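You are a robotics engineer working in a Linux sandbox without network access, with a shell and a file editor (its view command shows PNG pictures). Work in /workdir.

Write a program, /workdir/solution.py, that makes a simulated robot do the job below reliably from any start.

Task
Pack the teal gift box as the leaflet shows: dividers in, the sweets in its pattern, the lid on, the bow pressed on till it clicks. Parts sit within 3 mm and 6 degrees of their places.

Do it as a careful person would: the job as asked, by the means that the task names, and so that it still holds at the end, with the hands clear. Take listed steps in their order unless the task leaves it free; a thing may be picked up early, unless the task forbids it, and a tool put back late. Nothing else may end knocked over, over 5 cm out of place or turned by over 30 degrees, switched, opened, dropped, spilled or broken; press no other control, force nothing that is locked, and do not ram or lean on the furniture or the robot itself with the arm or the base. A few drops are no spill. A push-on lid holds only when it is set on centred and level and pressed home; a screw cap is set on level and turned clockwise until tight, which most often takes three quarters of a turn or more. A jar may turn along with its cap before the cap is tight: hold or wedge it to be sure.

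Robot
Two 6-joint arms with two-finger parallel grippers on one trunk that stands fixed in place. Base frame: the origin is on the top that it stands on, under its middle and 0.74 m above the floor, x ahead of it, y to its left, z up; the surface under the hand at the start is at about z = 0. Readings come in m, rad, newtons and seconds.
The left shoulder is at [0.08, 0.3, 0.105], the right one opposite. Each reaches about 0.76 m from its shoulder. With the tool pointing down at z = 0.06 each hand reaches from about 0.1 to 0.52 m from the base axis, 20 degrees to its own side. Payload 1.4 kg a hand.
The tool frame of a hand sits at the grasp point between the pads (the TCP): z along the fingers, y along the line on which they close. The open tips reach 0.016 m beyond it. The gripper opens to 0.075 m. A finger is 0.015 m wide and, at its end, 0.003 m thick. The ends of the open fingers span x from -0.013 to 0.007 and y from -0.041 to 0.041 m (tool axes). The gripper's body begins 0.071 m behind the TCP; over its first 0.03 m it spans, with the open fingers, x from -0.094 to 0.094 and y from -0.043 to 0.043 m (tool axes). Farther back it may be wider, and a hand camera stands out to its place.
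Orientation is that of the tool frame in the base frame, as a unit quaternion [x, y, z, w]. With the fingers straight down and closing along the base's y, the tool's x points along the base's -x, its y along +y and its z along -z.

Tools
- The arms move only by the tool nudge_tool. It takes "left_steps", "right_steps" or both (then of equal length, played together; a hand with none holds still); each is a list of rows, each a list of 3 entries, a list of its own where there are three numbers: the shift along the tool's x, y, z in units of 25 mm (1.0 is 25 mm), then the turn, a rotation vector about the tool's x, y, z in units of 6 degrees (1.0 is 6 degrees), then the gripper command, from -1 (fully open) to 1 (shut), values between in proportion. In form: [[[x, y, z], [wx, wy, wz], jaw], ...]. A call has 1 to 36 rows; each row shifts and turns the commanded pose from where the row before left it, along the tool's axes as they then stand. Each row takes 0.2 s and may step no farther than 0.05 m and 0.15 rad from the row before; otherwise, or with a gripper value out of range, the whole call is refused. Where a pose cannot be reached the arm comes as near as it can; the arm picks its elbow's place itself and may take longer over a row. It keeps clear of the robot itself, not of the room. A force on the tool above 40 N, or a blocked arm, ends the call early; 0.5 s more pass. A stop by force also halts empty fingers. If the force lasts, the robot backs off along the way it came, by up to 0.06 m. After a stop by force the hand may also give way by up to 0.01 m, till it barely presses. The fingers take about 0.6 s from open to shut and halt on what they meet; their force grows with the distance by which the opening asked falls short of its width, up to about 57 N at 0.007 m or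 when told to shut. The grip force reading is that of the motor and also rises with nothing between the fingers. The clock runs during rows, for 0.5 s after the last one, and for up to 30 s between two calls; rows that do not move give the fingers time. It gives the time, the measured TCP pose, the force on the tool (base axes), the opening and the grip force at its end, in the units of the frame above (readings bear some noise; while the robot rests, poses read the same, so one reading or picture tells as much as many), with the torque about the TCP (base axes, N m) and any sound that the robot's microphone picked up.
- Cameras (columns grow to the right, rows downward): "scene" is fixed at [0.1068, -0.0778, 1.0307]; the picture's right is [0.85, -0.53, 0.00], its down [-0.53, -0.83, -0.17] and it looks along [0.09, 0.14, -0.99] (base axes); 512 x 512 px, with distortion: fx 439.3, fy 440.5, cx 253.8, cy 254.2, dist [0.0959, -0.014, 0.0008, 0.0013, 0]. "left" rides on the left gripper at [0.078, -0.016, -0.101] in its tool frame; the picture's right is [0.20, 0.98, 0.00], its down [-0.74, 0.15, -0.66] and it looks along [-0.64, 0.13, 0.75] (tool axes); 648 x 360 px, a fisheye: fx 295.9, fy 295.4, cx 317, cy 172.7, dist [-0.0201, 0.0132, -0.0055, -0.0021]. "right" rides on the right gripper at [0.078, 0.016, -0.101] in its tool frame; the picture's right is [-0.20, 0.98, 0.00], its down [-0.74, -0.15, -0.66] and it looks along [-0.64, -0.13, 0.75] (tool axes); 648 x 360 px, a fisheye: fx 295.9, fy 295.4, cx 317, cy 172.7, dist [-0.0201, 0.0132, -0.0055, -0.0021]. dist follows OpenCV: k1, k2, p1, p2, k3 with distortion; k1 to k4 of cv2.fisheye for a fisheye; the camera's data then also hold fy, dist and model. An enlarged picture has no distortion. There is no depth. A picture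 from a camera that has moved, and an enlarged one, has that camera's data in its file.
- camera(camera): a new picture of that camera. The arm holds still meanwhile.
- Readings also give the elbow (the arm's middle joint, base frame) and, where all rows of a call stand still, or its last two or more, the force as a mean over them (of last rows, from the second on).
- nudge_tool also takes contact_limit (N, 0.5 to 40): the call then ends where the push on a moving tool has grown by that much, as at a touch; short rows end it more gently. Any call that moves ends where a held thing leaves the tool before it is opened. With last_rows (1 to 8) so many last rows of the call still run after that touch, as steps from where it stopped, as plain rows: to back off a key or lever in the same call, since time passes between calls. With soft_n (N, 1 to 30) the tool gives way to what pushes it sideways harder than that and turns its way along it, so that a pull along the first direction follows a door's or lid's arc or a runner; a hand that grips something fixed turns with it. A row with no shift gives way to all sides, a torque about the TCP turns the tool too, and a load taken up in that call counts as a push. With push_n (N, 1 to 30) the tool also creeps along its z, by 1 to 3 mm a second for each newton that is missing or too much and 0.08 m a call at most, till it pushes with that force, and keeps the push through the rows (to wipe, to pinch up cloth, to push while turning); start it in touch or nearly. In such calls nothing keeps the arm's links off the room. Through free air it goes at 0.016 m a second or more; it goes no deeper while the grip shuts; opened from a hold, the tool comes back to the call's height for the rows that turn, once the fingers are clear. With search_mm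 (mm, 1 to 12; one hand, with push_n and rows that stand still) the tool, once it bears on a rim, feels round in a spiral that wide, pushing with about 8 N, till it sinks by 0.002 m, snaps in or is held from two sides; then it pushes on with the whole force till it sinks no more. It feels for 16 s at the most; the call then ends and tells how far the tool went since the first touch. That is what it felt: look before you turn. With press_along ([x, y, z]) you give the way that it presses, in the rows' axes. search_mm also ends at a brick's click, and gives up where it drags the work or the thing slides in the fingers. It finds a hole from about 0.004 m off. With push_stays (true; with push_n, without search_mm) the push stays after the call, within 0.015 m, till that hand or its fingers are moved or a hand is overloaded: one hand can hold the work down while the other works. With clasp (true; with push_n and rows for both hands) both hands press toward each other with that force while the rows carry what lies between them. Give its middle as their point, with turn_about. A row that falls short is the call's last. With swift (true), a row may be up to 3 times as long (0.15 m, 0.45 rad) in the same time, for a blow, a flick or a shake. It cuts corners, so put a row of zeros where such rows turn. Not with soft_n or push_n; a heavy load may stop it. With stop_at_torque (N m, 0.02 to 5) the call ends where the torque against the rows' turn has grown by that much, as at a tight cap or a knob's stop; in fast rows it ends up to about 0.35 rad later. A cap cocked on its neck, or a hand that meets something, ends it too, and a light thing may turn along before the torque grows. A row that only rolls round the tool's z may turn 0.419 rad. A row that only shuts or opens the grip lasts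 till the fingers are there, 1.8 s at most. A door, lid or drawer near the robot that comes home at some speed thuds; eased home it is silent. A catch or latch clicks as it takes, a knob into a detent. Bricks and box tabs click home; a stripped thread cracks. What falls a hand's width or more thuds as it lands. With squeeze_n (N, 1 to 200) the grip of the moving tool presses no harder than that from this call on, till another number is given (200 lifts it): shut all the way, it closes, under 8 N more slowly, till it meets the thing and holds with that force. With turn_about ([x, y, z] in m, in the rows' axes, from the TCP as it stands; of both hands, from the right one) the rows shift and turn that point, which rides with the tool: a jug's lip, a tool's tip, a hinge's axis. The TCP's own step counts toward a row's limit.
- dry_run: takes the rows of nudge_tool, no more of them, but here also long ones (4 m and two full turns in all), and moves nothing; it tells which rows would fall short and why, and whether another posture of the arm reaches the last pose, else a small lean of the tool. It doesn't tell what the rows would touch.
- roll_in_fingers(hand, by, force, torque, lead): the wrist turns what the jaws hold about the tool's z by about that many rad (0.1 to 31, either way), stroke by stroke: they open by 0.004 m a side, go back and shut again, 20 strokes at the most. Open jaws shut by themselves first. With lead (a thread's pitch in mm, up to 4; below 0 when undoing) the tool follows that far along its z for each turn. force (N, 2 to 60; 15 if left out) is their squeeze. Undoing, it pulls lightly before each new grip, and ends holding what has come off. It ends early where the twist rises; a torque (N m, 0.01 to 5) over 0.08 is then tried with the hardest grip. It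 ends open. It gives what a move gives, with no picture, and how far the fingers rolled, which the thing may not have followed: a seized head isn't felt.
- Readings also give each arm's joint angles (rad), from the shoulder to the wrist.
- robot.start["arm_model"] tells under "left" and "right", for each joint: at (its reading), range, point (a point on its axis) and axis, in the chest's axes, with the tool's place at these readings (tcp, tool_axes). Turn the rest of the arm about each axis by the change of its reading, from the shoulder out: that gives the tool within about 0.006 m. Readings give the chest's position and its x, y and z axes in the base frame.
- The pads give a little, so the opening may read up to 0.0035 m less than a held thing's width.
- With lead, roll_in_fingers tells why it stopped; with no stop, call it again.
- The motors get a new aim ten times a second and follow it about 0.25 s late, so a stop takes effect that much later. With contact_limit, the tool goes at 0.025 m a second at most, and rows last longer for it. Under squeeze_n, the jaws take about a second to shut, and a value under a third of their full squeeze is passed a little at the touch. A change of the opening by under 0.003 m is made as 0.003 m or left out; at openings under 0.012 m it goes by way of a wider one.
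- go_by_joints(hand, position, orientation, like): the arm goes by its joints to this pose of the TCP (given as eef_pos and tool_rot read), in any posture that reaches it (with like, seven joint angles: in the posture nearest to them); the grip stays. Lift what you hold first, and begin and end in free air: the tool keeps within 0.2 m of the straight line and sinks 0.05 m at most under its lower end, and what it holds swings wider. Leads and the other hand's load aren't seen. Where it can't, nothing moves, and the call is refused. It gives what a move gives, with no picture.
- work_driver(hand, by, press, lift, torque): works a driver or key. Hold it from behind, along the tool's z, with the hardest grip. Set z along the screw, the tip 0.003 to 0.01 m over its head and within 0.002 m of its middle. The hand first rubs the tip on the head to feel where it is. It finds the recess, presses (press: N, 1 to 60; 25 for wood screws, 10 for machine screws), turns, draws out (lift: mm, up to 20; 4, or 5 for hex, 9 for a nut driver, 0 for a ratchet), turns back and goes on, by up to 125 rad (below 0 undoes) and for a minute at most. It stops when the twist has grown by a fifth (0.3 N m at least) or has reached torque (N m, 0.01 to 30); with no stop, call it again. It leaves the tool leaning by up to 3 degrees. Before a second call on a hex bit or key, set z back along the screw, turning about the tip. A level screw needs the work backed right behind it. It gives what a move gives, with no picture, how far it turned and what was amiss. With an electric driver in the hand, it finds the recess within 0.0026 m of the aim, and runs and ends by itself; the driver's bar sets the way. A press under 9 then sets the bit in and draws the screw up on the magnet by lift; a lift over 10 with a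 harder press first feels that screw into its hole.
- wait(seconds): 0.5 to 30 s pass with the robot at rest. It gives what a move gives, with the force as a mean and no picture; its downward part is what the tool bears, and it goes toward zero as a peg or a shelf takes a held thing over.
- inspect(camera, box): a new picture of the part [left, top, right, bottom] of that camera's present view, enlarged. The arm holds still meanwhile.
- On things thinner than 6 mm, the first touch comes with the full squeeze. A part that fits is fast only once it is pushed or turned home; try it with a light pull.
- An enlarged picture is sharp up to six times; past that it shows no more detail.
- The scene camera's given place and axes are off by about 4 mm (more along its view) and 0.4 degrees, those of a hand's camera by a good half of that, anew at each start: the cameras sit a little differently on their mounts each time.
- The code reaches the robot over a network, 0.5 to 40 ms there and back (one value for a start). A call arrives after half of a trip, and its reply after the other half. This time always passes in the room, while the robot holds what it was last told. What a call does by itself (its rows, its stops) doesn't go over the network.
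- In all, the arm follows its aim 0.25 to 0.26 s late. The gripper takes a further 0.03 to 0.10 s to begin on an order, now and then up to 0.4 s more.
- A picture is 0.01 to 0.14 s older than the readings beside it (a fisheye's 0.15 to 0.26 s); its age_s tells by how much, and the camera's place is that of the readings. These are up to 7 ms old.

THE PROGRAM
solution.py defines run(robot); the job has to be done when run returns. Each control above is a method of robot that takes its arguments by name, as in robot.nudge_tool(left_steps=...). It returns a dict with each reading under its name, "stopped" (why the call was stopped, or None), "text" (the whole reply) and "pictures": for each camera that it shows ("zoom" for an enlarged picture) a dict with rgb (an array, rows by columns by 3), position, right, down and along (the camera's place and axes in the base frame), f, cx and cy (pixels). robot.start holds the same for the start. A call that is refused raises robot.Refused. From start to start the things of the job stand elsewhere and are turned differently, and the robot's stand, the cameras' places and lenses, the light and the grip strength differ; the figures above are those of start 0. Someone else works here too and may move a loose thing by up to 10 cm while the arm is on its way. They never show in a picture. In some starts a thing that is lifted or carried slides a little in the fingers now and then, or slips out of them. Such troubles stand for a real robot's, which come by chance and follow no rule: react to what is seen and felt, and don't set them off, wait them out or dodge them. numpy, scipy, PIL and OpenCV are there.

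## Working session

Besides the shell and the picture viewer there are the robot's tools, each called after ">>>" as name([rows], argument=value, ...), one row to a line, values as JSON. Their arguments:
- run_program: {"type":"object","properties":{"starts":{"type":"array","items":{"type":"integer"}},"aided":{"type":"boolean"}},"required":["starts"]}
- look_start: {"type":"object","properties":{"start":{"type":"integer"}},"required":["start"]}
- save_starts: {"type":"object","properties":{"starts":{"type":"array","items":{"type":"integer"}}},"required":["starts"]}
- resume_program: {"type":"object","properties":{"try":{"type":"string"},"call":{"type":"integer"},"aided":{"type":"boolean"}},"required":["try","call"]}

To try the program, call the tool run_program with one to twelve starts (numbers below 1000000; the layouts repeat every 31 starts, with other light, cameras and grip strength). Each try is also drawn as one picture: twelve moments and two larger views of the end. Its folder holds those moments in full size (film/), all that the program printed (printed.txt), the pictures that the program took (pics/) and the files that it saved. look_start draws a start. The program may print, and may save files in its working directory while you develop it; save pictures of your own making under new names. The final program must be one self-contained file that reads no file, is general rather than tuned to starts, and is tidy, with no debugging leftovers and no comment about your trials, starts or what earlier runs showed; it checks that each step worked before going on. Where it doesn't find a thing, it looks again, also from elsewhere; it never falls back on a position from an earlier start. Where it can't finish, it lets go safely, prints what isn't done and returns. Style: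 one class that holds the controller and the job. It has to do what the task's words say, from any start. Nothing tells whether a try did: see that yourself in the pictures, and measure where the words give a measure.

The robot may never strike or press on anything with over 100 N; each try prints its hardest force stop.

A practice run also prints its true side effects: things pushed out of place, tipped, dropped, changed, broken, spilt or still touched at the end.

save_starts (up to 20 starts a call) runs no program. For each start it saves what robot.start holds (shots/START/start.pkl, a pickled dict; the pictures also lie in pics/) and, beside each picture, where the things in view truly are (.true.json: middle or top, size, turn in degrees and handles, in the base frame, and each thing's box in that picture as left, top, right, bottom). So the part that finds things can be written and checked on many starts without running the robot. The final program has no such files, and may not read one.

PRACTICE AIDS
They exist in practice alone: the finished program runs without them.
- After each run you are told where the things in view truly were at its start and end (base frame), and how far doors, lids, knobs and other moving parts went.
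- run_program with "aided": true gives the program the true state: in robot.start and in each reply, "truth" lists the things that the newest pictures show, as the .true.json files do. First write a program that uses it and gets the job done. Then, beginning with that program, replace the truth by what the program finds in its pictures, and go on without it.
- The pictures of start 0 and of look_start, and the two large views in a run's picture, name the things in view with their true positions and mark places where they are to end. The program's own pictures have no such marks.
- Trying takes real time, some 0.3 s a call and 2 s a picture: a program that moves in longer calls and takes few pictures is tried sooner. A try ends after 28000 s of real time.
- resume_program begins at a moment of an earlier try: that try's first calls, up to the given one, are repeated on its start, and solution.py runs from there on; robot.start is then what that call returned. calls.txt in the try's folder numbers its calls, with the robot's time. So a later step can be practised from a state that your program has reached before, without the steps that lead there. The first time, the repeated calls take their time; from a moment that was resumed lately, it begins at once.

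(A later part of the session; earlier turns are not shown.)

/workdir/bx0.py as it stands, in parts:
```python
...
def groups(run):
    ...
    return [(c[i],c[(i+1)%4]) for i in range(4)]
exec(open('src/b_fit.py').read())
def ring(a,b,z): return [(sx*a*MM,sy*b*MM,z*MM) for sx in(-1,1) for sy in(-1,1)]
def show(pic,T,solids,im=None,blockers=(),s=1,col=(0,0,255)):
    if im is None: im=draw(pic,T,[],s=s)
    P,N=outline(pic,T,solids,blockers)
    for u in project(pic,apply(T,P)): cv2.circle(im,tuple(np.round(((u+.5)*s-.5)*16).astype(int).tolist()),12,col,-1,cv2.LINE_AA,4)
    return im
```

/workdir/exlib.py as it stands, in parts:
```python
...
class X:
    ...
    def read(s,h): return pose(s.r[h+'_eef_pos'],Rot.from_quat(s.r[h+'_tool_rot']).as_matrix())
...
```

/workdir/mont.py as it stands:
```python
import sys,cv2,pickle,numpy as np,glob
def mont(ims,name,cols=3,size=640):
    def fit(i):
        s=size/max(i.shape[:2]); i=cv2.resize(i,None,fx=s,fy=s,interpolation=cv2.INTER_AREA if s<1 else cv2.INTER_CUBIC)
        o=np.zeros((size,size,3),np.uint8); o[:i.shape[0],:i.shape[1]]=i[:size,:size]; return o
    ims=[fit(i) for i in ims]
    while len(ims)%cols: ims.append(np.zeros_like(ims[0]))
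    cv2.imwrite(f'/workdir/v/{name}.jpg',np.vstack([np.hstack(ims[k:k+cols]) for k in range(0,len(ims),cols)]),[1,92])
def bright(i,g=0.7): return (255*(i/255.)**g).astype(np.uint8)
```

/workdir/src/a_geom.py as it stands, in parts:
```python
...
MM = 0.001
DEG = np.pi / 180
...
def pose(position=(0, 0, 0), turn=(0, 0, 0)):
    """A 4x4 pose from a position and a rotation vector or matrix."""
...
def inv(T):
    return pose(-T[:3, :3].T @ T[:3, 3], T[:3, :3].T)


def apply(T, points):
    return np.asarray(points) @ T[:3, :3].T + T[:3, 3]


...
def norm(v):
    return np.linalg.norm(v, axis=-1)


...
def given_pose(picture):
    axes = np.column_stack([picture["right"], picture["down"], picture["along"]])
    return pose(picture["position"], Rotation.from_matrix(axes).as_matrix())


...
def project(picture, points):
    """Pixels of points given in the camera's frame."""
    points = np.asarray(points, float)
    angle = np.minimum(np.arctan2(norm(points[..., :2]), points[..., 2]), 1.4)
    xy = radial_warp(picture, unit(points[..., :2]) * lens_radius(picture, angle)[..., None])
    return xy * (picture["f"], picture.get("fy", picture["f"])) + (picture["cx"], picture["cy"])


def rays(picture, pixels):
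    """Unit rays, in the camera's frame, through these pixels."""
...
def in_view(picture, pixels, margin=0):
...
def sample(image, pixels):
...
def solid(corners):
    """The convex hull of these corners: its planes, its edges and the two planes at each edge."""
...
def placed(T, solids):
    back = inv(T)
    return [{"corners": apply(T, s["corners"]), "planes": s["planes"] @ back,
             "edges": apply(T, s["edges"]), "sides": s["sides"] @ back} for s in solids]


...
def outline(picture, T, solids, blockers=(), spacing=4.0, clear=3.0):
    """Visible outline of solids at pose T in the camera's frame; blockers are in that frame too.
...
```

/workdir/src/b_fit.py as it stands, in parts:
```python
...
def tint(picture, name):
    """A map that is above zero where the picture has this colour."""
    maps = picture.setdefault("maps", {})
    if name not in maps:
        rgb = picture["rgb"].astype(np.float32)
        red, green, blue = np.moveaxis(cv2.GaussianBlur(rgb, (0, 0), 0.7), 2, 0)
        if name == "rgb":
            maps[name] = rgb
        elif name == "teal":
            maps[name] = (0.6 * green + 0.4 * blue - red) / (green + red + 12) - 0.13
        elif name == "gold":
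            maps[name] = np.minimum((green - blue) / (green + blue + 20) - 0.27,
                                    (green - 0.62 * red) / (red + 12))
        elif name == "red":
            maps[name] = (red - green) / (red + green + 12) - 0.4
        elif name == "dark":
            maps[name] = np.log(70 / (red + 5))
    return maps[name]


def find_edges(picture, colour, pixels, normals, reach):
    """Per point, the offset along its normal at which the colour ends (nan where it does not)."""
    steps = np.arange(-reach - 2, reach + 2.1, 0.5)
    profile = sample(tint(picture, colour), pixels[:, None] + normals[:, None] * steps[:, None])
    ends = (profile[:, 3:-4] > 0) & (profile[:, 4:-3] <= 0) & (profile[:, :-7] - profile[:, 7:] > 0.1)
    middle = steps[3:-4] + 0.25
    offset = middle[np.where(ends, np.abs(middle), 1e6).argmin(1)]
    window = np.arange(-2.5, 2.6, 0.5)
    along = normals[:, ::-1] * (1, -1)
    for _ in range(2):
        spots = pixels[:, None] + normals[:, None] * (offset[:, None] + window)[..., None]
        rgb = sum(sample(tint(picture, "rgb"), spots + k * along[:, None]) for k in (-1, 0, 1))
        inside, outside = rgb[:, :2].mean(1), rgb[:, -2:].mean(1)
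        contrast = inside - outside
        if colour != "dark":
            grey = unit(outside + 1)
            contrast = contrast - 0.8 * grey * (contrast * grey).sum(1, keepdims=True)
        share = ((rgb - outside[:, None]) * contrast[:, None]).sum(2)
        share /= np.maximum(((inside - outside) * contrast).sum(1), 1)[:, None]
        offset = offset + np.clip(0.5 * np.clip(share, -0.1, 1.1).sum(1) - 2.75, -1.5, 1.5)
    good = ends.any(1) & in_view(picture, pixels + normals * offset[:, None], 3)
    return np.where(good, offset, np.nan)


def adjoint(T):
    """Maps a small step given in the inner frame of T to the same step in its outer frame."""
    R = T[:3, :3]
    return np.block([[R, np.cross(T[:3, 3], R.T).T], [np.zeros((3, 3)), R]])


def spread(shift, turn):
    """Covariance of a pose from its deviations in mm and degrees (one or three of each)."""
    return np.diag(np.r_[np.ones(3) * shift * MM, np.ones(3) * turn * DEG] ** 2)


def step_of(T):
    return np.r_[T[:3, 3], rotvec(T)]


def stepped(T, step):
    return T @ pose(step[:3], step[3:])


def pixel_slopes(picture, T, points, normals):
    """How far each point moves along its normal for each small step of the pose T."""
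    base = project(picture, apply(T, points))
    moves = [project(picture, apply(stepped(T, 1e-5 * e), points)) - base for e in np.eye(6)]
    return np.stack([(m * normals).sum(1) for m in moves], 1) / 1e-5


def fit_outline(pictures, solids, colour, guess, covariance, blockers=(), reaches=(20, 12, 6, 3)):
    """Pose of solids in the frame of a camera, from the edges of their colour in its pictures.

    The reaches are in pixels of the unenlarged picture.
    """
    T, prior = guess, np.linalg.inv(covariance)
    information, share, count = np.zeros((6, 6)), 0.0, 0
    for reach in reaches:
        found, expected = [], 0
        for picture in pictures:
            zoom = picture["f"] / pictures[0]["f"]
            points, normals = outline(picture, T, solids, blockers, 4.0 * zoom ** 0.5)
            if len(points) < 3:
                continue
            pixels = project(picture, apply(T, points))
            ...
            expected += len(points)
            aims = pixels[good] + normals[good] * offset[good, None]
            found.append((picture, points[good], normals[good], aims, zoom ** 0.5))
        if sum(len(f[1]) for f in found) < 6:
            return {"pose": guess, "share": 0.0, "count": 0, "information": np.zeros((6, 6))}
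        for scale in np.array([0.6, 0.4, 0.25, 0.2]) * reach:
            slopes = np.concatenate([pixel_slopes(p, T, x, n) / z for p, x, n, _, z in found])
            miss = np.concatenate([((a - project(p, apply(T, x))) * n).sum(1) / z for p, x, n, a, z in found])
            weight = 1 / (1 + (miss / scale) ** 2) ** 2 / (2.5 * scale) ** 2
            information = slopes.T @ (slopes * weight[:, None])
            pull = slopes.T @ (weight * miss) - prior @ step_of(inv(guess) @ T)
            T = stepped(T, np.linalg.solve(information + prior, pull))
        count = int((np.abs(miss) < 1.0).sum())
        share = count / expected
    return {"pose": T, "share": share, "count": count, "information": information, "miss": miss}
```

>>> run_program(starts=[2], aided=true)

```text
start 2: the program ran to its end; ended at 33 s after 39 calls; force stops 0; side effects: gift lid is still touched; picture: runs/007_start2/film.png
truly, at the start (base frame, m): teal gift box middle [0.213, 0.071, 0.013], turned -168.0 degrees; long divider middle [0.32, 0.321, 0.017], turned -87.0 degrees; long divider middle [0.355, 0.323, 0.017], turned -87.0 degrees; short divider middle [0.39, 0.325, 0.017], turned -87.0 degrees; short divider middle [0.424, 0.327, 0.017], turned -87.0 degrees; short divider middle [0.459, 0.329, 0.017], turned -87.0 degrees; chocolate sweet middle [0.314, -0.169, 0.019], turned -80.0 degrees; chocolate sweet middle [0.324, -0.228, 0.019], turned -43.0 degrees; chocolate sweet middle [0.335, -0.287, 0.019], turned -6.0 degrees; chocolate sweet middle [0.345, -0.346, 0.019], turned 31.0 degrees; coconut sweet middle [0.373, -0.159, 0.019], turned -43.0 degrees; coconut sweet middle [0.384, -0.218, 0.019], turned -6.0 degrees; coconut sweet middle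 [0.394, -0.277, 0.019], turned 31.0 degrees; coconut sweet middle [0.404, -0.336, 0.019], turned 68.0 degrees; pink sweet middle [0.432, -0.148, 0.019], turned -6.0 degrees; pink sweet middle [0.443, -0.208, 0.019], turned 31.0 degrees
truly, at the end (base frame, m): teal gift box middle [0.213, 0.071, 0.013], turned -168.0 degrees; long divider middle [0.32, 0.321, 0.017], turned -87.0 degrees; long divider middle [0.355, 0.323, 0.017], turned -87.0 degrees; short divider middle [0.39, 0.325, 0.017], turned -87.0 degrees; short divider middle [0.424, 0.327, 0.017], turned -87.0 degrees; short divider middle [0.459, 0.329, 0.017], turned -87.0 degrees; chocolate sweet middle [0.314, -0.169, 0.019], turned -80.0 degrees; chocolate sweet middle [0.324, -0.228, 0.019], turned -43.0 degrees; chocolate sweet middle [0.335, -0.287, 0.019], turned -6.0 degrees; chocolate sweet middle [0.345, -0.346, 0.019], turned 31.0 degrees; coconut sweet middle [0.373, -0.159, 0.019], turned -43.0 degrees; coconut sweet middle [0.384, -0.218, 0.019], turned -6.0 degrees; coconut sweet middle [0.394, -0.277, 0.019], turned 31.0 degrees; coconut sweet middle [0.404, -0.336, 0.019], turned 68.0 degrees; pink sweet middle [0.432, -0.148, 0.019], turned -6.0 degrees; pink sweet middle [0.443, -0.208, 0.019], turned 31.0 degrees
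75 0.0 None 0.9s
 l t8.1 cmd [310. 110. 115.] err [ 1.7  -0.8   3.5  -0.46 -0.35 -0.05] F [1.5, -0.1, 3.0] op 0.0304 0.2 None 1.3s
pic right None (360, 648, 3) 1.8s
pic right [297, 154, 417, 274] (648, 648, 3) 0.8s
pic left [214, 60, 434, 280] (648, 648, 3) 0.8s
 l t10.6 cmd [310. 110. 115.] err [ 0.3  -1.9  -1.7   0.26  0.72 -0.6 ] F [3.3, -3.0, 0.7] op 0.0304 0.2 None 1.1s
pic right None (360, 648, 3) 0.9s
pic right [296, 154, 416, 274] (648, 648, 3) 0.7s
pic left [214, 60, 434, 280] (648, 648, 3) 0.8s
 l t15.3 cmd [310. 110. 115.] err [ 1.4   0.1  -0.8   0.35  0.32  0.57] F [3.2, -2.5, 1.4] op 0.0304 0.1 None 2.0s
pic right None (360, 648, 3) 1.4s
pic right [296, 155, 416, 275] (648, 648, 3) 0.7s
pic left [214, 60, 434, 280] (648, 648, 3) 1.0s
 r t17.0 cmd [ 220. -150.  110.] err [-2.2  -1.   -4.7  -0.29  0.08 -0.19] F [-4.1, -1.0, -5.4] op 0.075 0.1 None 0.8s
 l t20.1 cmd [300. 110. 115.] err [ 0.5  -1.9   0.2  -0.13 -0.09 -0.51] F [1.6, -0.1, 0.3] op 0.0304 0.0 None 1.4s
 l t21.8 cmd [330.  60. 100.] err [ 0.7  -1.1  -2.    0.35  0.82 -0.08] F [4.0, -2.0, 1.6] op 0.0304 0.0 None 0.8s
pic left None (360, 648, 3) 1.6s
pic left [94, 0, 554, 360] (648, 648, 3) 0.8s
 l t23.9 cmd [420.  40. 100.] err [ 0.   -0.4   3.8  -0.03 -0.8   0.46] F [-7.2, 3.9, -2.5] op 0.0304 0.0 None 0.9s
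pic left None (360, 648, 3) 0.9s
pic left [94, 0, 554, 360] (648, 648, 3) 0.9s
 l t26.3 cmd [400.  50. 100.] err [ 2.7   0.    4.2  -0.99 -0.82  0.8 ] F [-0.3, 0.4, 1.1] op 0.0304 0.0 None 1.1s
pic left None (360, 648, 3) 1.2s
pic left [94, 0, 554, 360] (648, 648, 3) 1.1s
 l t27.4 cmd [425.  30.  70.] err [-5.5   5.6   9.9  -0.91 -0.73  0.87] F [-7.1, 6.2, -3.7] op 0.0304 0.0 None 0.5s
pic left None (360, 648, 3) 1.2s
pic left [94, 0, 554, 360] (648, 648, 3) 1.0s
 l t28.4 cmd [425.  30.  70.] err [ -8.3    3.2    8.2   -0.23  -1.64 -79.38] F [-4.1, 3.4, -1.0] op 0.0304 0.1 None 0.5s
pic left None (360, 648, 3) 1.0s
pic left [94, 0, 554, 360] (648, 648, 3) 1.0s
 l t29.2 cmd [300. 300. 115.] err [ 125.   -260.4   -36.4    -0.49   -2.19  -68.9 ] F [0.1, 0.3, 0.0] op 0.0304 0.1 None 0.5s
pic scene None (512, 512, 3) 0.7s
 l t31.2 cmd [200. 330.  70.] err [ 222.7  -196.9   -15.9    -0.41   -5.5   -70.13] F [3.2, -3.9, 11.0] op 0.0304 0.3 None 1.2s
pic left None (360, 648, 3) 1.2s
 l t33.2 cmd [170. 330.  70.] err [ 252.7  -176.4   -14.     -1.85   -8.    -70.24] F [2.4, -3.5, 7.8] op 0.0304 1.0 None 1.3s
pic left None (360, 648, 3) 1.3s
pic left [402, 167, 512, 277] (648, 648, 3) 1.0s
```

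```bash
cd /workdir; python3 -c "
exec(open('bx0.py').read())
from mont import *
am,log=pickle.load(open('runs/007_start2/log.pkl','rb'))
for e in log[-22:]:
    if e[0]=='go': r=e[3];print(r['t'],r['stopped'],r['left_joint angles'],[l for l in r['text'].split('\n') if not l.startswith(('left_','right_','t:','chest')) and 'joints allow' not in l])
G=groups('007_start2')[1]
b=lambda e:bright(np.clip(e[2]['rgb'][...,::-1]*1.2,0,255))
mont([b(G[k][j]) for k,j in [(0,1),(1,1),(2,1),(3,1),(4,1),(6,1)]],'a',3,648)
"
```

```text
21.8 None [0.724, 0.291, 0.0, 1.583, 1.037, 1.66, 0.363] []
23.9 None [0.628, 0.723, 0.0, 0.908, 1.325, 1.581, 0.024] []
26.3 None [0.695, 0.777, 0.0, 0.826, 1.517, 1.566, -0.688] []
27.4 None [0.695, 0.909, 0.0, 0.684, 1.527, 1.566, -0.688] ['left hand out of reach, approached as far as the arm can: row 2 (row 2: joint 4 at its end (1 is at the shoulder); short by 0.011 m and 0.0 rad)']
28.4 None [0.689, 0.923, 0.0, 0.667, 1.524, 1.567, -0.522] ['left hand out of reach, approached as far as the arm can: row 2 (row 2: joint 4 at its end (1 is at the shoulder); short by 0.002 m and 0.07 rad)']
29.2 None [0.668, 0.929, 0.0, 0.654, 1.524, 1.567, -0.534] ['left hand out of reach, approached as far as the arm can: row 1 (row 1: joint 4 at its end (1 is at the shoulder); short by 0.017 m and 0.017 rad)']
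31.2 None [0.471, 0.588, 0.0, 1.333, 1.133, 1.55, -0.456] []
33.2 None [0.311, 0.195, 0.0, 1.932, 0.525, 1.262, -0.546] []
```

View /workdir/v/a.jpg

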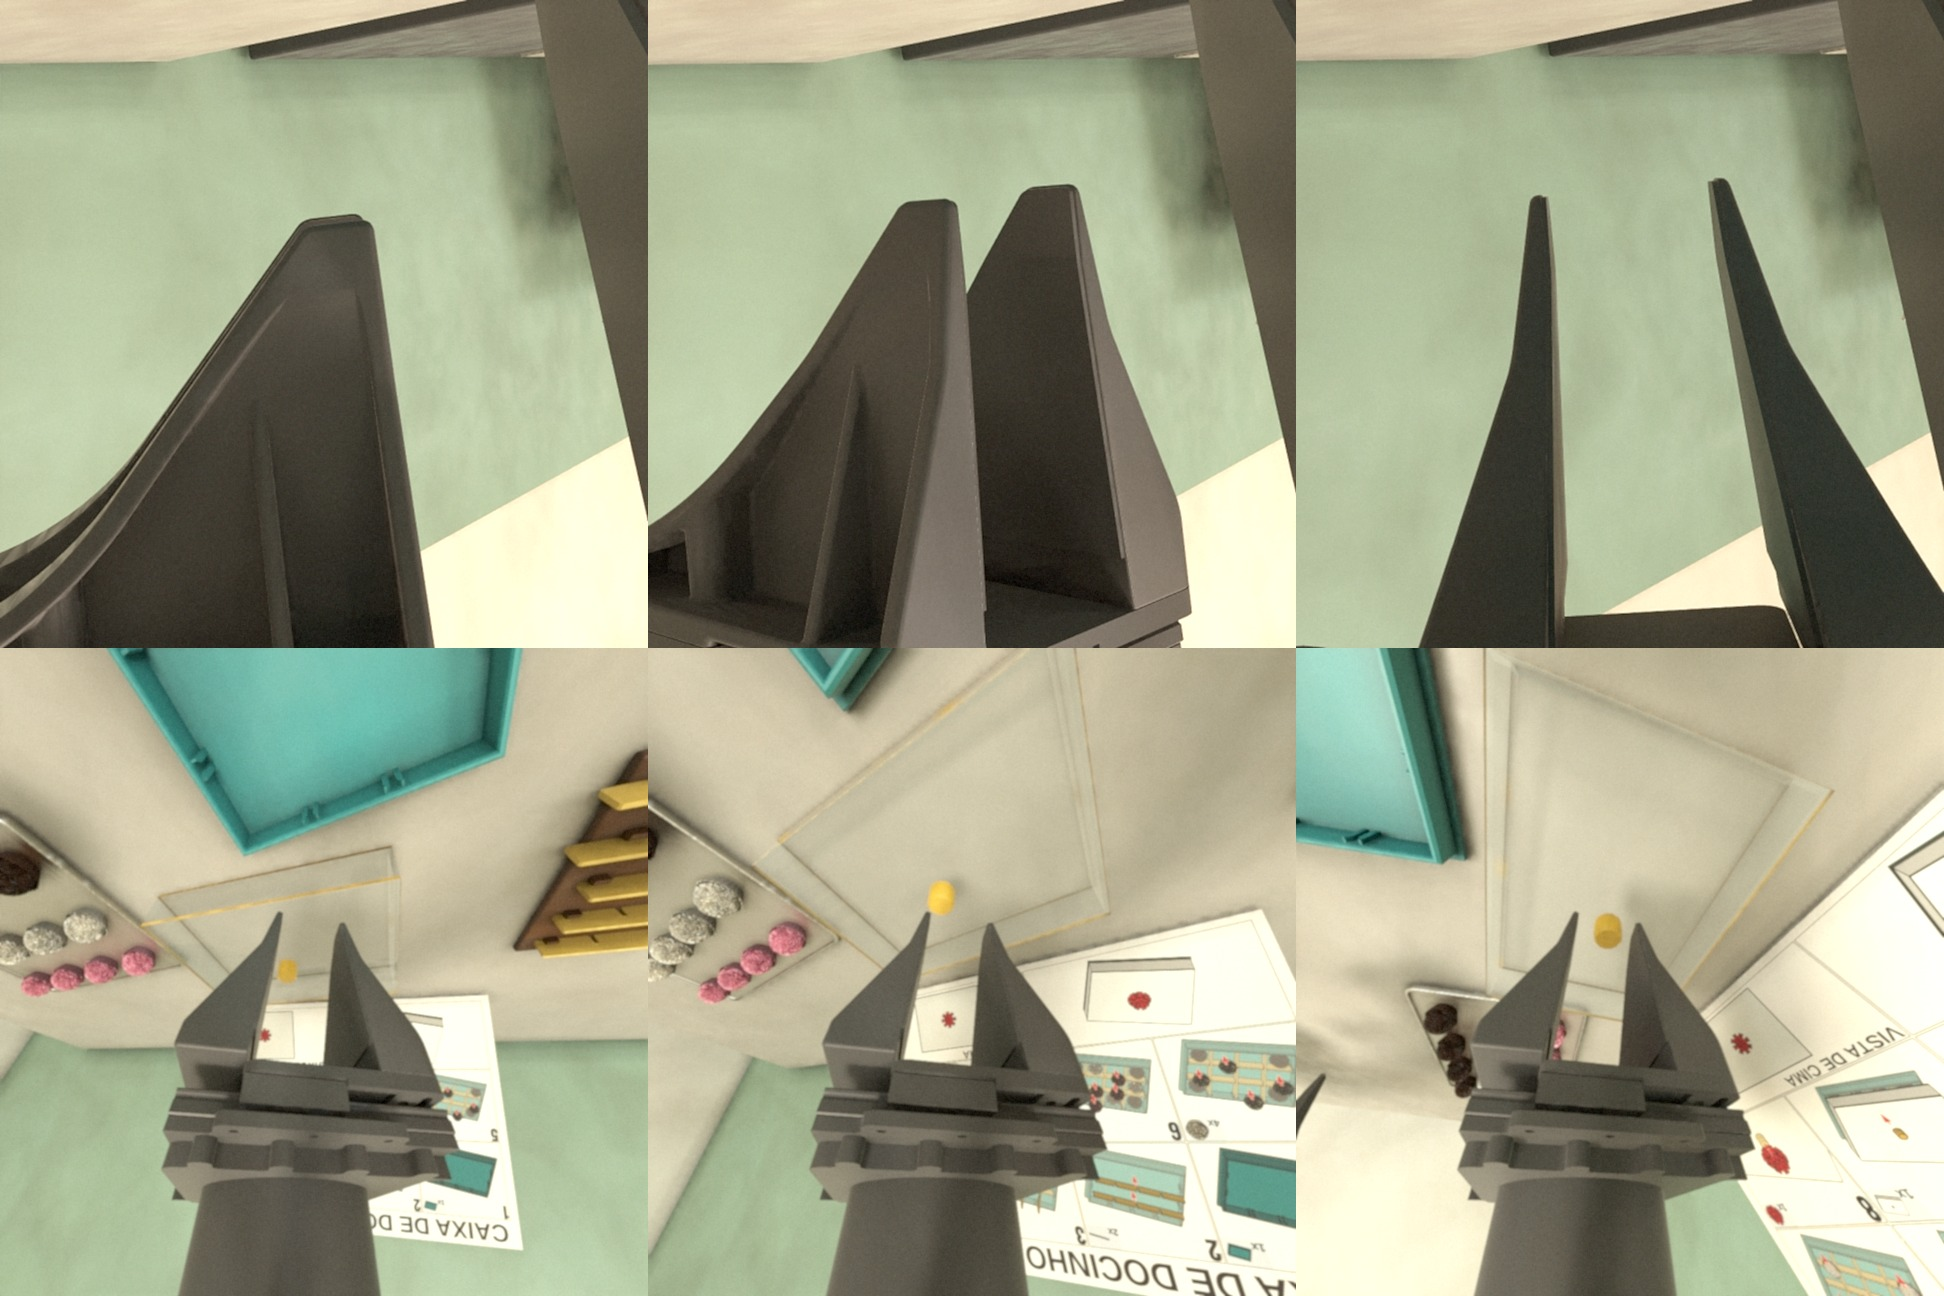

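```bash
cd /workdir; python3 - <<'E'
s=open('src/b_fit.py').read()
s=s.replace("""    ends = (profile[:, 3:-4] > 0) & (profile[:, 4:-3] <= 0) & (profile[:, :-7] - profile[:, 7:] > 0.1)
    middle = steps[3:-4] + 0.25
    offset = middle[np.where(ends, np.abs(middle), 1e6).argmin(1)]
""","""    drop = profile[:, :-7] - profile[:, 7:]
    middle = steps[3:-4] + 0.25
    if colour == "dark":
        ends = (drop > 0.2) & (drop >= 0.6 * drop.max(1, keepdims=True))
        ends &= drop >= ndimage.maximum_filter1d(drop, 5, axis=1)
    else:
        ends = (drop > 0.1) & (profile[:, 3:-4] > 0) & (profile[:, 4:-3] <= 0)
    offset = middle[np.where(ends, np.abs(middle), 1e6).argmin(1)]
""").replace("np.log(70 / (red + 5))","-np.log(red + green + 10)")
open('src/b_fit.py','w').write(s)
E
cat >> bx0.py <<'E'
from scipy.spatial import cKDTree
def toolpose(r,h): return pose(r[h+'_eef_pos'],Rotation.from_quat(r[h+'_tool_rot']).as_matrix())
def geofit(items,make,x0,sig,colour,reaches,verbose=True):
    """items: list of dict(pics=[(pic,extra)],T,cov); make(x,extra)->solids. joint fit of x and poses"""
    x=np.array(x0,float);n=len(x)
    for it in items: it.setdefault('T0',it['T'].copy())
    for reach in reaches:
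        H=np.diag(1/np.array(sig,float)**2);g=H@(np.array(x0)-x);back=[];allm=[]
        for it in items:
            A=[];Bm=[];m=[]
            for pic,extra in it['pics']:
                S=make(x,extra);bl=pic.get('bl',())
                P,N=outline(pic,it['T'],S,bl,5.)
                if len(P)<3: continue
                px=project(pic,apply(it['T'],P));off=find_edges(pic,colour,px,N,reach*max(1,pic['f']/700));ok=np.isfinite(off)
                P,N,px,off=P[ok],N[ok],px[ok],off[ok]
                if len(P)<3: continue
                Jx=[]
                for k in range(n):
                    xx=x.copy();xx[k]+=0.05
                    P2,N2=outline(pic,it['T'],make(xx,extra),(),1.5,1.);p2=project(pic,apply(it['T'],P2));d,i=cKDTree(p2).query(px)
                    Jx.append(np.where((d<2)&((N2[i]*N).sum(1)>0.999),((p2[i]-px)*N2[i]).sum(1)/0.05,0))
                A.append(np.array(Jx).T.reshape(len(P),n));Bm.append(pixel_slopes(pic,it['T'],P,N));m.append(off)
            if not m: continue
            A=np.concatenate(A);Bm=np.concatenate(Bm);m=np.concatenate(m);sc=max(0.25*reach,0.5);w=1/(1+(m/sc)**2)**2/sc**2/4
            W=np.linalg.inv(it['cov']);Hp=Bm.T@(Bm*w[:,None])+W;gp=Bm.T@(w*m)-W@step_of(inv(it['T0'])@it['T']);C=A.T@(Bm*w[:,None])
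            H+=A.T@(A*w[:,None])-C@np.linalg.solve(Hp,C.T);g+=A.T@(w*m)-C@np.linalg.solve(Hp,gp);back.append((it,Hp,gp,C));allm.append(m);it['med']=np.median(abs(m))
        dx=np.linalg.solve(H,g);x+=dx
        for it,Hp,gp,C in back: it['T']=stepped(it['T'],np.linalg.solve(Hp,gp-C.T@dx))
        if verbose: print(reach,x,'med',np.median(abs(np.concatenate(allm))).round(3))
    if verbose: print('sd',np.sqrt(np.diag(np.linalg.inv(H))))
    return x
E
cat > t4.py <<'E'
exec(open('bx0.py').read())
from mont import *
def fing(x,op):
    z0,n0,f0,t0,z1,n1,f1,t1,n2,f2,t2,i0=x;z2=-38
    def sec(z,n,f,t,s,i=0): return [(a*MM,s*(op/2+b*MM),z*MM) for a in(n,f) for b in(i,t)]
    S=[]
    for s in(-1,1):
        S+=[solid(sec(z0,n0,f0,t0,s,i0)+sec(z1,n1,f1,t1,s,i0)),solid(sec(z1,n1,f1,t1,s,i0)+sec(z2,n2,f2,t2,s,i0))]
    return S
base=[solid([(a*MM,b*MM,c*MM) for a in(-60,25) for b in(-90,90) for c in(-36,-70)])]
items=[]
def add(pics,T,cov):
    for p,_ in pics: p['bl']=placed(T,base)
    items.append(dict(pics=pics,T=T,cov=cov))
def own(T): return adjoint(inv(T))@spread(1.5,.15)@adjoint(inv(T)).T
mounts={}
for run in ('006_start2','006_start33'):
    G=[g for g in groups(run)[1] if g[0][5]=='fing']
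    for h,gs in(('left',G[:5]),('right',G[5:])):
        T=inv(given_pose(gs[0][1][2]))@toolpose(gs[0][1][3],h);print(h,inv(T)[:3,3]*1e3,(inv(T)[:3,:3]*1e3).T.ravel())
        add([(g[1][2],g[1][3][h+'_opening']) for g in gs[:4]],T,own(T))
G=groups('007_start2')[1]
for g in G[:3]:
    items[0]['pics'].append((g[2][2],.0304));g[2][2]['bl']=placed(items[0]['T'],base)
    p=g[1][2];T=inv(given_pose(p))@toolpose(g[1][3],'left')
    best=None
    m=(p['rgb'].astype(int).sum(2)<150);m[:90]=0;m[:,530:]=0
    v,u=np.nonzero(m);tip=np.array([u[v<v.min()+25].mean(),v.min()+5])
    c=apply(T,[0,0,.016]);T[:3,3]+=rays(p,tip)*norm(c)-c
    add([(p,.0304)],T,spread(8,3))
for i in range(31):
    s=pickle.load(open(f'shots/{i}/start.pkl','rb'))
    for h in('left','right'):
        p=s['pictures'][h];p['cx']-=.5;p['cy']-=.5
        T=inv(given_pose(p))@toolpose(s,h);add([(p,s[h+'_opening'])],T,own(T))
x0=[16,3,-5.5,2.5,-5,4,-15,6.5,5,-36,17,0]
for it in items:
    it['T0']=it['T'].copy()
    it['T']=fit_outline([it['pics'][0][0]],fing(x0,it['pics'][0][1]),'dark',it['T'],it['cov'],it['pics'][0][0]['bl'],(30,20,12,8) if it['pics'][0][0]['f']>500 else (8,6,4))['pose']
x=geofit(items[:7],fing,x0,[.3,3,3,2,5,3,5,3,4,8,5,.5],'dark',[12,10,8,6,4,4])
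x=geofit(items,fing,x,[3,3,3,2,5,3,5,3,4,8,5,.5],'dark',[4,3,2,2])
D=np.array([step_of(inv(it['T0'])@it['T']) for it in items]);D[:,:3]*=1e3;D[:,3:]/=DEG
print(D[:7],'\nmean',D[7::2].mean(0),D[8::2].mean(0),'sd',D[7:].std(0),[round(float(it['med']),2) for it in items[:12]])
mont([show(it['pics'][k][0],it['T'],fing(x,it['pics'][k][1]),blockers=it['pics'][k][0]['bl']) for it,k in [(items[0],4),(items[1],0),(items[3],3),(items[4],0),(items[5],0),(items[6],0)]],'a',3,600)
E
time python3 t4.py
```

```text
left [  79.14  -16.24 -100.89] [ 201.34  979.52   -1.11 -739.52  151.27 -655.92 -642.32  132.88  754.83]
right [  78.46   15.75 -101.08] [-204.03  978.96   -1.58 -738.27 -154.92 -656.48 -642.91 -132.77  754.35]
left [  77.94  -17.04 -100.58] [ 201.86  979.41   -0.47 -738.25  151.84 -657.22 -643.61  133.01  753.7 ]
right [  77.99   17.09 -101.64] [-204.14  978.94    0.16 -738.75 -153.94 -656.17 -642.32 -134.07  754.62]
12 [ 16.05   4.44  -5.4    2.64  -6.28   4.84 -17.41   6.8    4.79 -39.16  16.93  -0.02] med 3.553
10 [ 16.05   4.95  -5.72   2.69  -6.56   5.01 -17.71   6.83   5.45 -38.91  16.37  -0.05] med 1.929
8 [ 16.07   5.05  -5.98   2.71  -7.33   5.07 -18.48   6.96   5.53 -37.8   16.51  -0.05] med 1.175
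6 [ 16.09   5.2   -5.93   2.71  -7.91   5.19 -19.94   7.07   5.57 -36.92  16.81  -0.04] med 0.806
4 [ 16.07   5.22  -5.97   2.71  -8.55   5.2  -21.52   7.21   5.56 -35.23  17.06  -0.03] med 0.602
4 [ 16.05   4.84  -6.4    2.7   -9.18   4.76 -23.27   7.36   4.88 -36.5   17.73  -0.02] med 0.467
sd [0.28 0.69 0.75 0.07 0.81 0.69 1.53 0.17 0.84 7.77 0.96 0.05]
4 [ 15.96   5.19  -6.02   2.7   -9.86   5.1  -24.74   7.47   5.27 -33.77  18.06  -0.  ] med 0.964
3 [ 15.94   5.19  -6.     2.71 -10.16   5.11 -25.65   7.51   5.17 -35.    18.48  -0.  ] med 0.444
2 [ 15.94   5.16  -6.05   2.72 -10.29   5.11 -25.86   7.53   5.2  -34.29  18.5    0.  ] med 0.321
2 [ 15.92   5.17  -6.06   2.73 -10.45   5.14 -26.14   7.53   5.26 -33.83  18.51   0.  ] med 0.269
sd [0.27 0.23 0.26 0.04 0.41 0.24 0.53 0.08 0.39 4.09 0.54 0.03]
[[-0.37 -0.38 -0.77  0.02 -0.    0.  ]
 [ 0.19  1.14  2.49 -0.23 -0.06  0.19]
 [ 1.05 -0.84 -0.91 -0.17  0.03  0.11]
 [-2.35  0.88  0.78 -0.04  0.01  0.11]
 [ 0.33  2.17 -0.47  1.66  1.83  0.88]
 [-9.17  2.78 -0.39 -3.34 -0.08  2.62]
 [ 0.   -1.03 -0.37 -0.14 -0.03  0.1 ]] 
mean [ 0.01  0.27  0.03 -0.    0.   -0.01] [ 0.06  0.07 -0.08 -0.    0.    0.  ] sd [0.59 0.96 0.5  0.02 0.01 0.02] [1.88, 0.16, 0.39, 0.26, 0.08, 0.44, 4.41, 0.1, 0.07, 2.44, 2.69, 1.56]
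real	0m30.097s
user	0m29.499s
sys	0m0.690s
```

View /workdir/v/a.jpg

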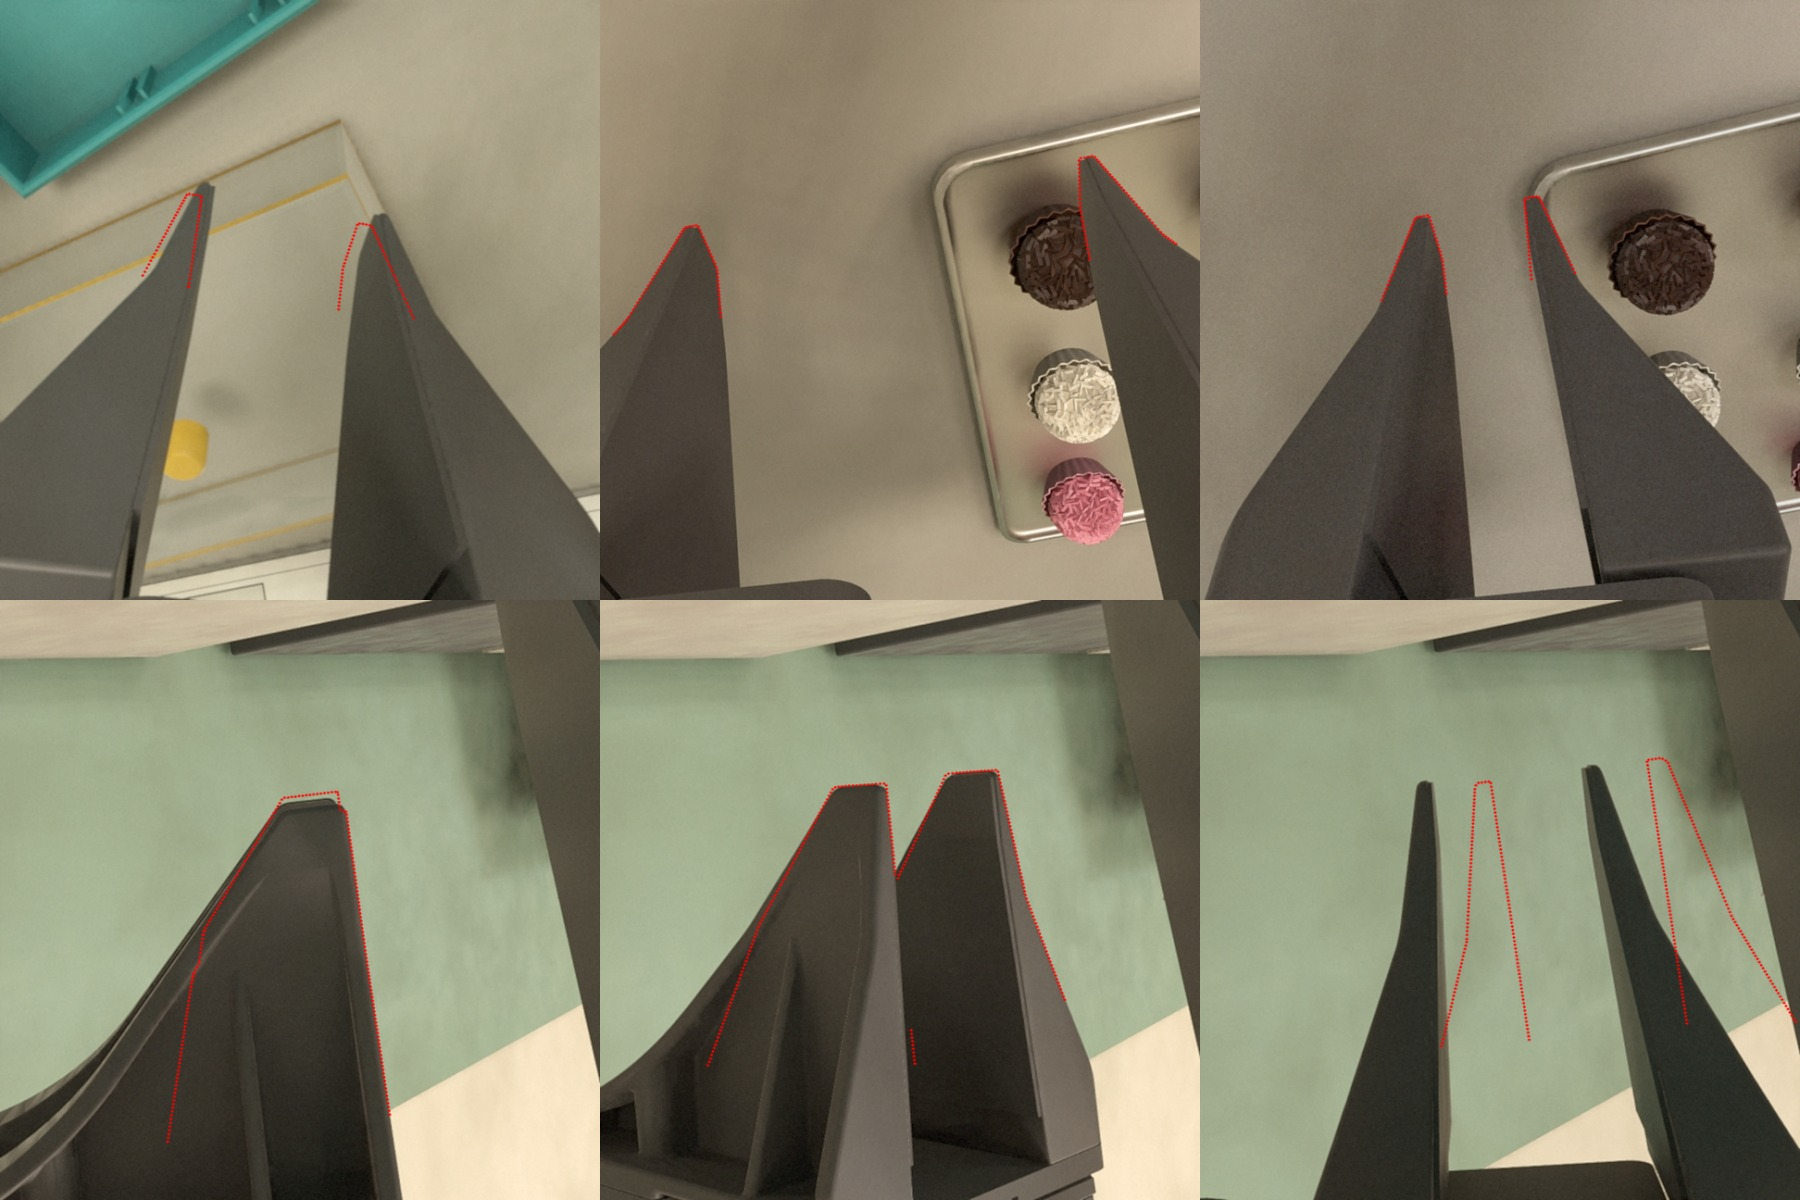

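```bash
cd /workdir; cat >> src/b_fit.py <<'E'


def search_outline(picture, solids, colour, guess, covariance, blockers=(), tries=3000):
    """The pose, among those that the covariance allows, whose outline suits the picture best."""
    random = np.random.default_rng(1)
    shade = tint(picture, colour)
    if colour != "dark":
        shade = np.clip(shade, -0.1, 0.1) * 2
    root, centre, T = np.linalg.cholesky(covariance), np.zeros(6), guess
    for width, blur in ((1.0, 2.0), (0.5, 1.5), (0.25, 1.0), (0.1, 0.7)):
        points, normals = outline(picture, T, solids, blockers, 6.0)
        if len(points) < 6:
            break
        keep = random.permutation(len(points))[:120]
        points, normals = points[keep], normals[keep]
        base = project(picture, apply(T, points))
        slopes = np.stack([project(picture, apply(stepped(T, 1e-5 * e), points)) - base for e in np.eye(6)])
        draws = random.normal(size=(tries, 6)) * width * random.uniform(0.3, 1.3, (tries, 1))
        draws[0] = 0
        pixels = base + np.tensordot(draws @ root.T, slopes / 1e-5, 1)
        soft = cv2.GaussianBlur(shade, (0, 0), blur)
        drop = sample(soft, pixels - 1.5 * blur * normals) - sample(soft, pixels + 1.5 * blur * normals)
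        score = (np.clip(drop, -0.1, 0.3) * in_view(picture, pixels)).mean(1)
        centre = centre + draws[np.argmax(score - 0.001 * ((draws + centre) ** 2).sum(1))]
        T = stepped(guess, root @ centre)
    return T
E
python3 - <<'E'
s=open('src/b_fit.py').read()
s=s.replace("""blockers=(), reaches=(20, 12, 6, 3)):
    \"\"\"Pose of solids in the frame of a camera, from the edges of their colour in its pictures.

    The reaches are in pixels of the unenlarged picture.
    \"\"\"
    T, prior = guess, np.linalg.inv(covariance)
""","""blockers=(), reaches=(8, 5, 3, 2), search=True):
    \"\"\"Pose of solids in the frame of a camera, from the edges of their colour in its pictures.

    The reaches are in pixels of the first picture, which is the widest.
    \"\"\"
    T = search_outline(pictures[0], solids, colour, guess, covariance, blockers) if search else guess
    prior = np.linalg.inv(covariance)
""").replace("(2.5 * scale) ** 2","(0.6 + 0.5 * scale) ** 2")
open('src/b_fit.py','w').write(s)
s=open('t4.py').read()
s=s.replace("for a in(-60,25) for b in(-90,90) for c in(-36,-70)","for a in(-60,14) for b in(-90,90) for c in(-50,-70)").replace(",(30,20,12,8) if it['pics'][0][0]['f']>500 else (8,6,4))",")")
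s=s.replace("x0=[16,3,-5.5,2.5,-5,4,-15,6.5,5,-36,17,0]","x0=[16,5.1,-5.5,2.7,-10,5.1,-22,7.4,5.1,-45,18.5,0]").replace("[12,10,8,6,4,4]","[6,6,4,4,3]")
s=s.replace("T[:3,3]+=rays(p,tip)*norm(c)-c","T[:3,3]+=rays(p,tip if g is not G[2] else tip-[85,-10])*norm(c)-c")
s=s.replace("it['pics'][0][0]],fing","it['pics'][-1][0]],fing").replace("it['pics'][0][1]),'dark',it['T'],it['cov'],it['pics'][0][0]['bl']","it['pics'][-1][1]),'dark',it['T'],it['cov'],it['pics'][0][0]['bl']")
open('t4.py','w').write(s)
E
time python3 t4.py
```

```text
left [  79.14  -16.24 -100.89] [ 201.34  979.52   -1.11 -739.52  151.27 -655.92 -642.32  132.88  754.83]
right [  78.46   15.75 -101.08] [-204.03  978.96   -1.58 -738.27 -154.92 -656.48 -642.91 -132.77  754.35]
left [  77.94  -17.04 -100.58] [ 201.86  979.41   -0.47 -738.25  151.84 -657.22 -643.61  133.01  753.7 ]
right [  77.99   17.09 -101.64] [-204.14  978.94    0.16 -738.75 -153.94 -656.17 -642.32 -134.07  754.62]
6 [ 16.11   5.38  -5.62   2.72 -10.89   5.47 -23.83   7.58   5.53 -46.19  18.62   0.03] med 1.131
6 [ 16.12   5.7   -5.63   2.7  -11.18   5.79 -24.73   7.62   5.81 -46.63  18.72   0.04] med 0.683
4 [ 16.08   5.76  -5.68   2.7  -11.25   5.83 -25.11   7.63   5.84 -46.81  18.75   0.03] med 0.515
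4 [ 16.05   5.78  -5.74   2.71 -11.26   5.82 -25.5    7.63   5.83 -47.03  18.77   0.02] med 0.423
3 [ 16.04   5.75  -5.78   2.71 -11.22   5.76 -25.77   7.63   5.76 -47.23  18.8    0.01] med 0.37
sd [0.25 0.34 0.36 0.04 0.28 0.33 0.38 0.05 0.35 0.52 0.14 0.03]
4 [ 15.55   6.16  -5.34   2.7  -11.76   6.19 -25.84   7.63   6.15 -46.76  18.63   0.02] med 0.792
3 [ 15.35   6.22  -5.36   2.71 -12.03   6.32 -26.14   7.6    6.36 -46.61  18.43   0.03] med 0.302
2 [ 15.24   6.22  -5.37   2.72 -12.13   6.34 -26.35   7.59   6.42 -46.55  18.34   0.03] med 0.238
2 [ 15.18   6.22  -5.37   2.73 -12.2    6.36 -26.54   7.57   6.46 -46.47  18.28   0.03] med 0.206
sd [0.19 0.17 0.2  0.03 0.2  0.17 0.22 0.04 0.18 0.31 0.1  0.02]
[[ 2.27  1.6  -1.33 -0.23  0.28 -0.17]
 [-0.86  1.14  3.33 -0.26 -0.31  0.19]
 [ 0.05 -0.86 -0.27 -0.29  0.09  0.1 ]
 [-3.43  0.85  1.59 -0.09  0.04  0.08]
 [-1.25  4.36  1.01  1.34  2.43  2.37]
 [-8.3   0.75  0.41 -3.9  -0.92  3.01]
 [ 6.09 -4.13 -0.14  0.79  5.08 -0.14]] 
mean [-0.02  0.43  0.03  0.02 -0.   -0.02] [ 0.14 -0.22 -0.21 -0.    0.    0.01] sd [1.99 1.51 1.47 0.06 0.03 0.04] [0.31, 0.22, 0.36, 0.32, 0.18, 0.5, 0.28, 0.13, 0.07, 0.24, 0.29, 0.08]
real	0m33.304s
user	0m37.083s
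sys	0m0.727s
```

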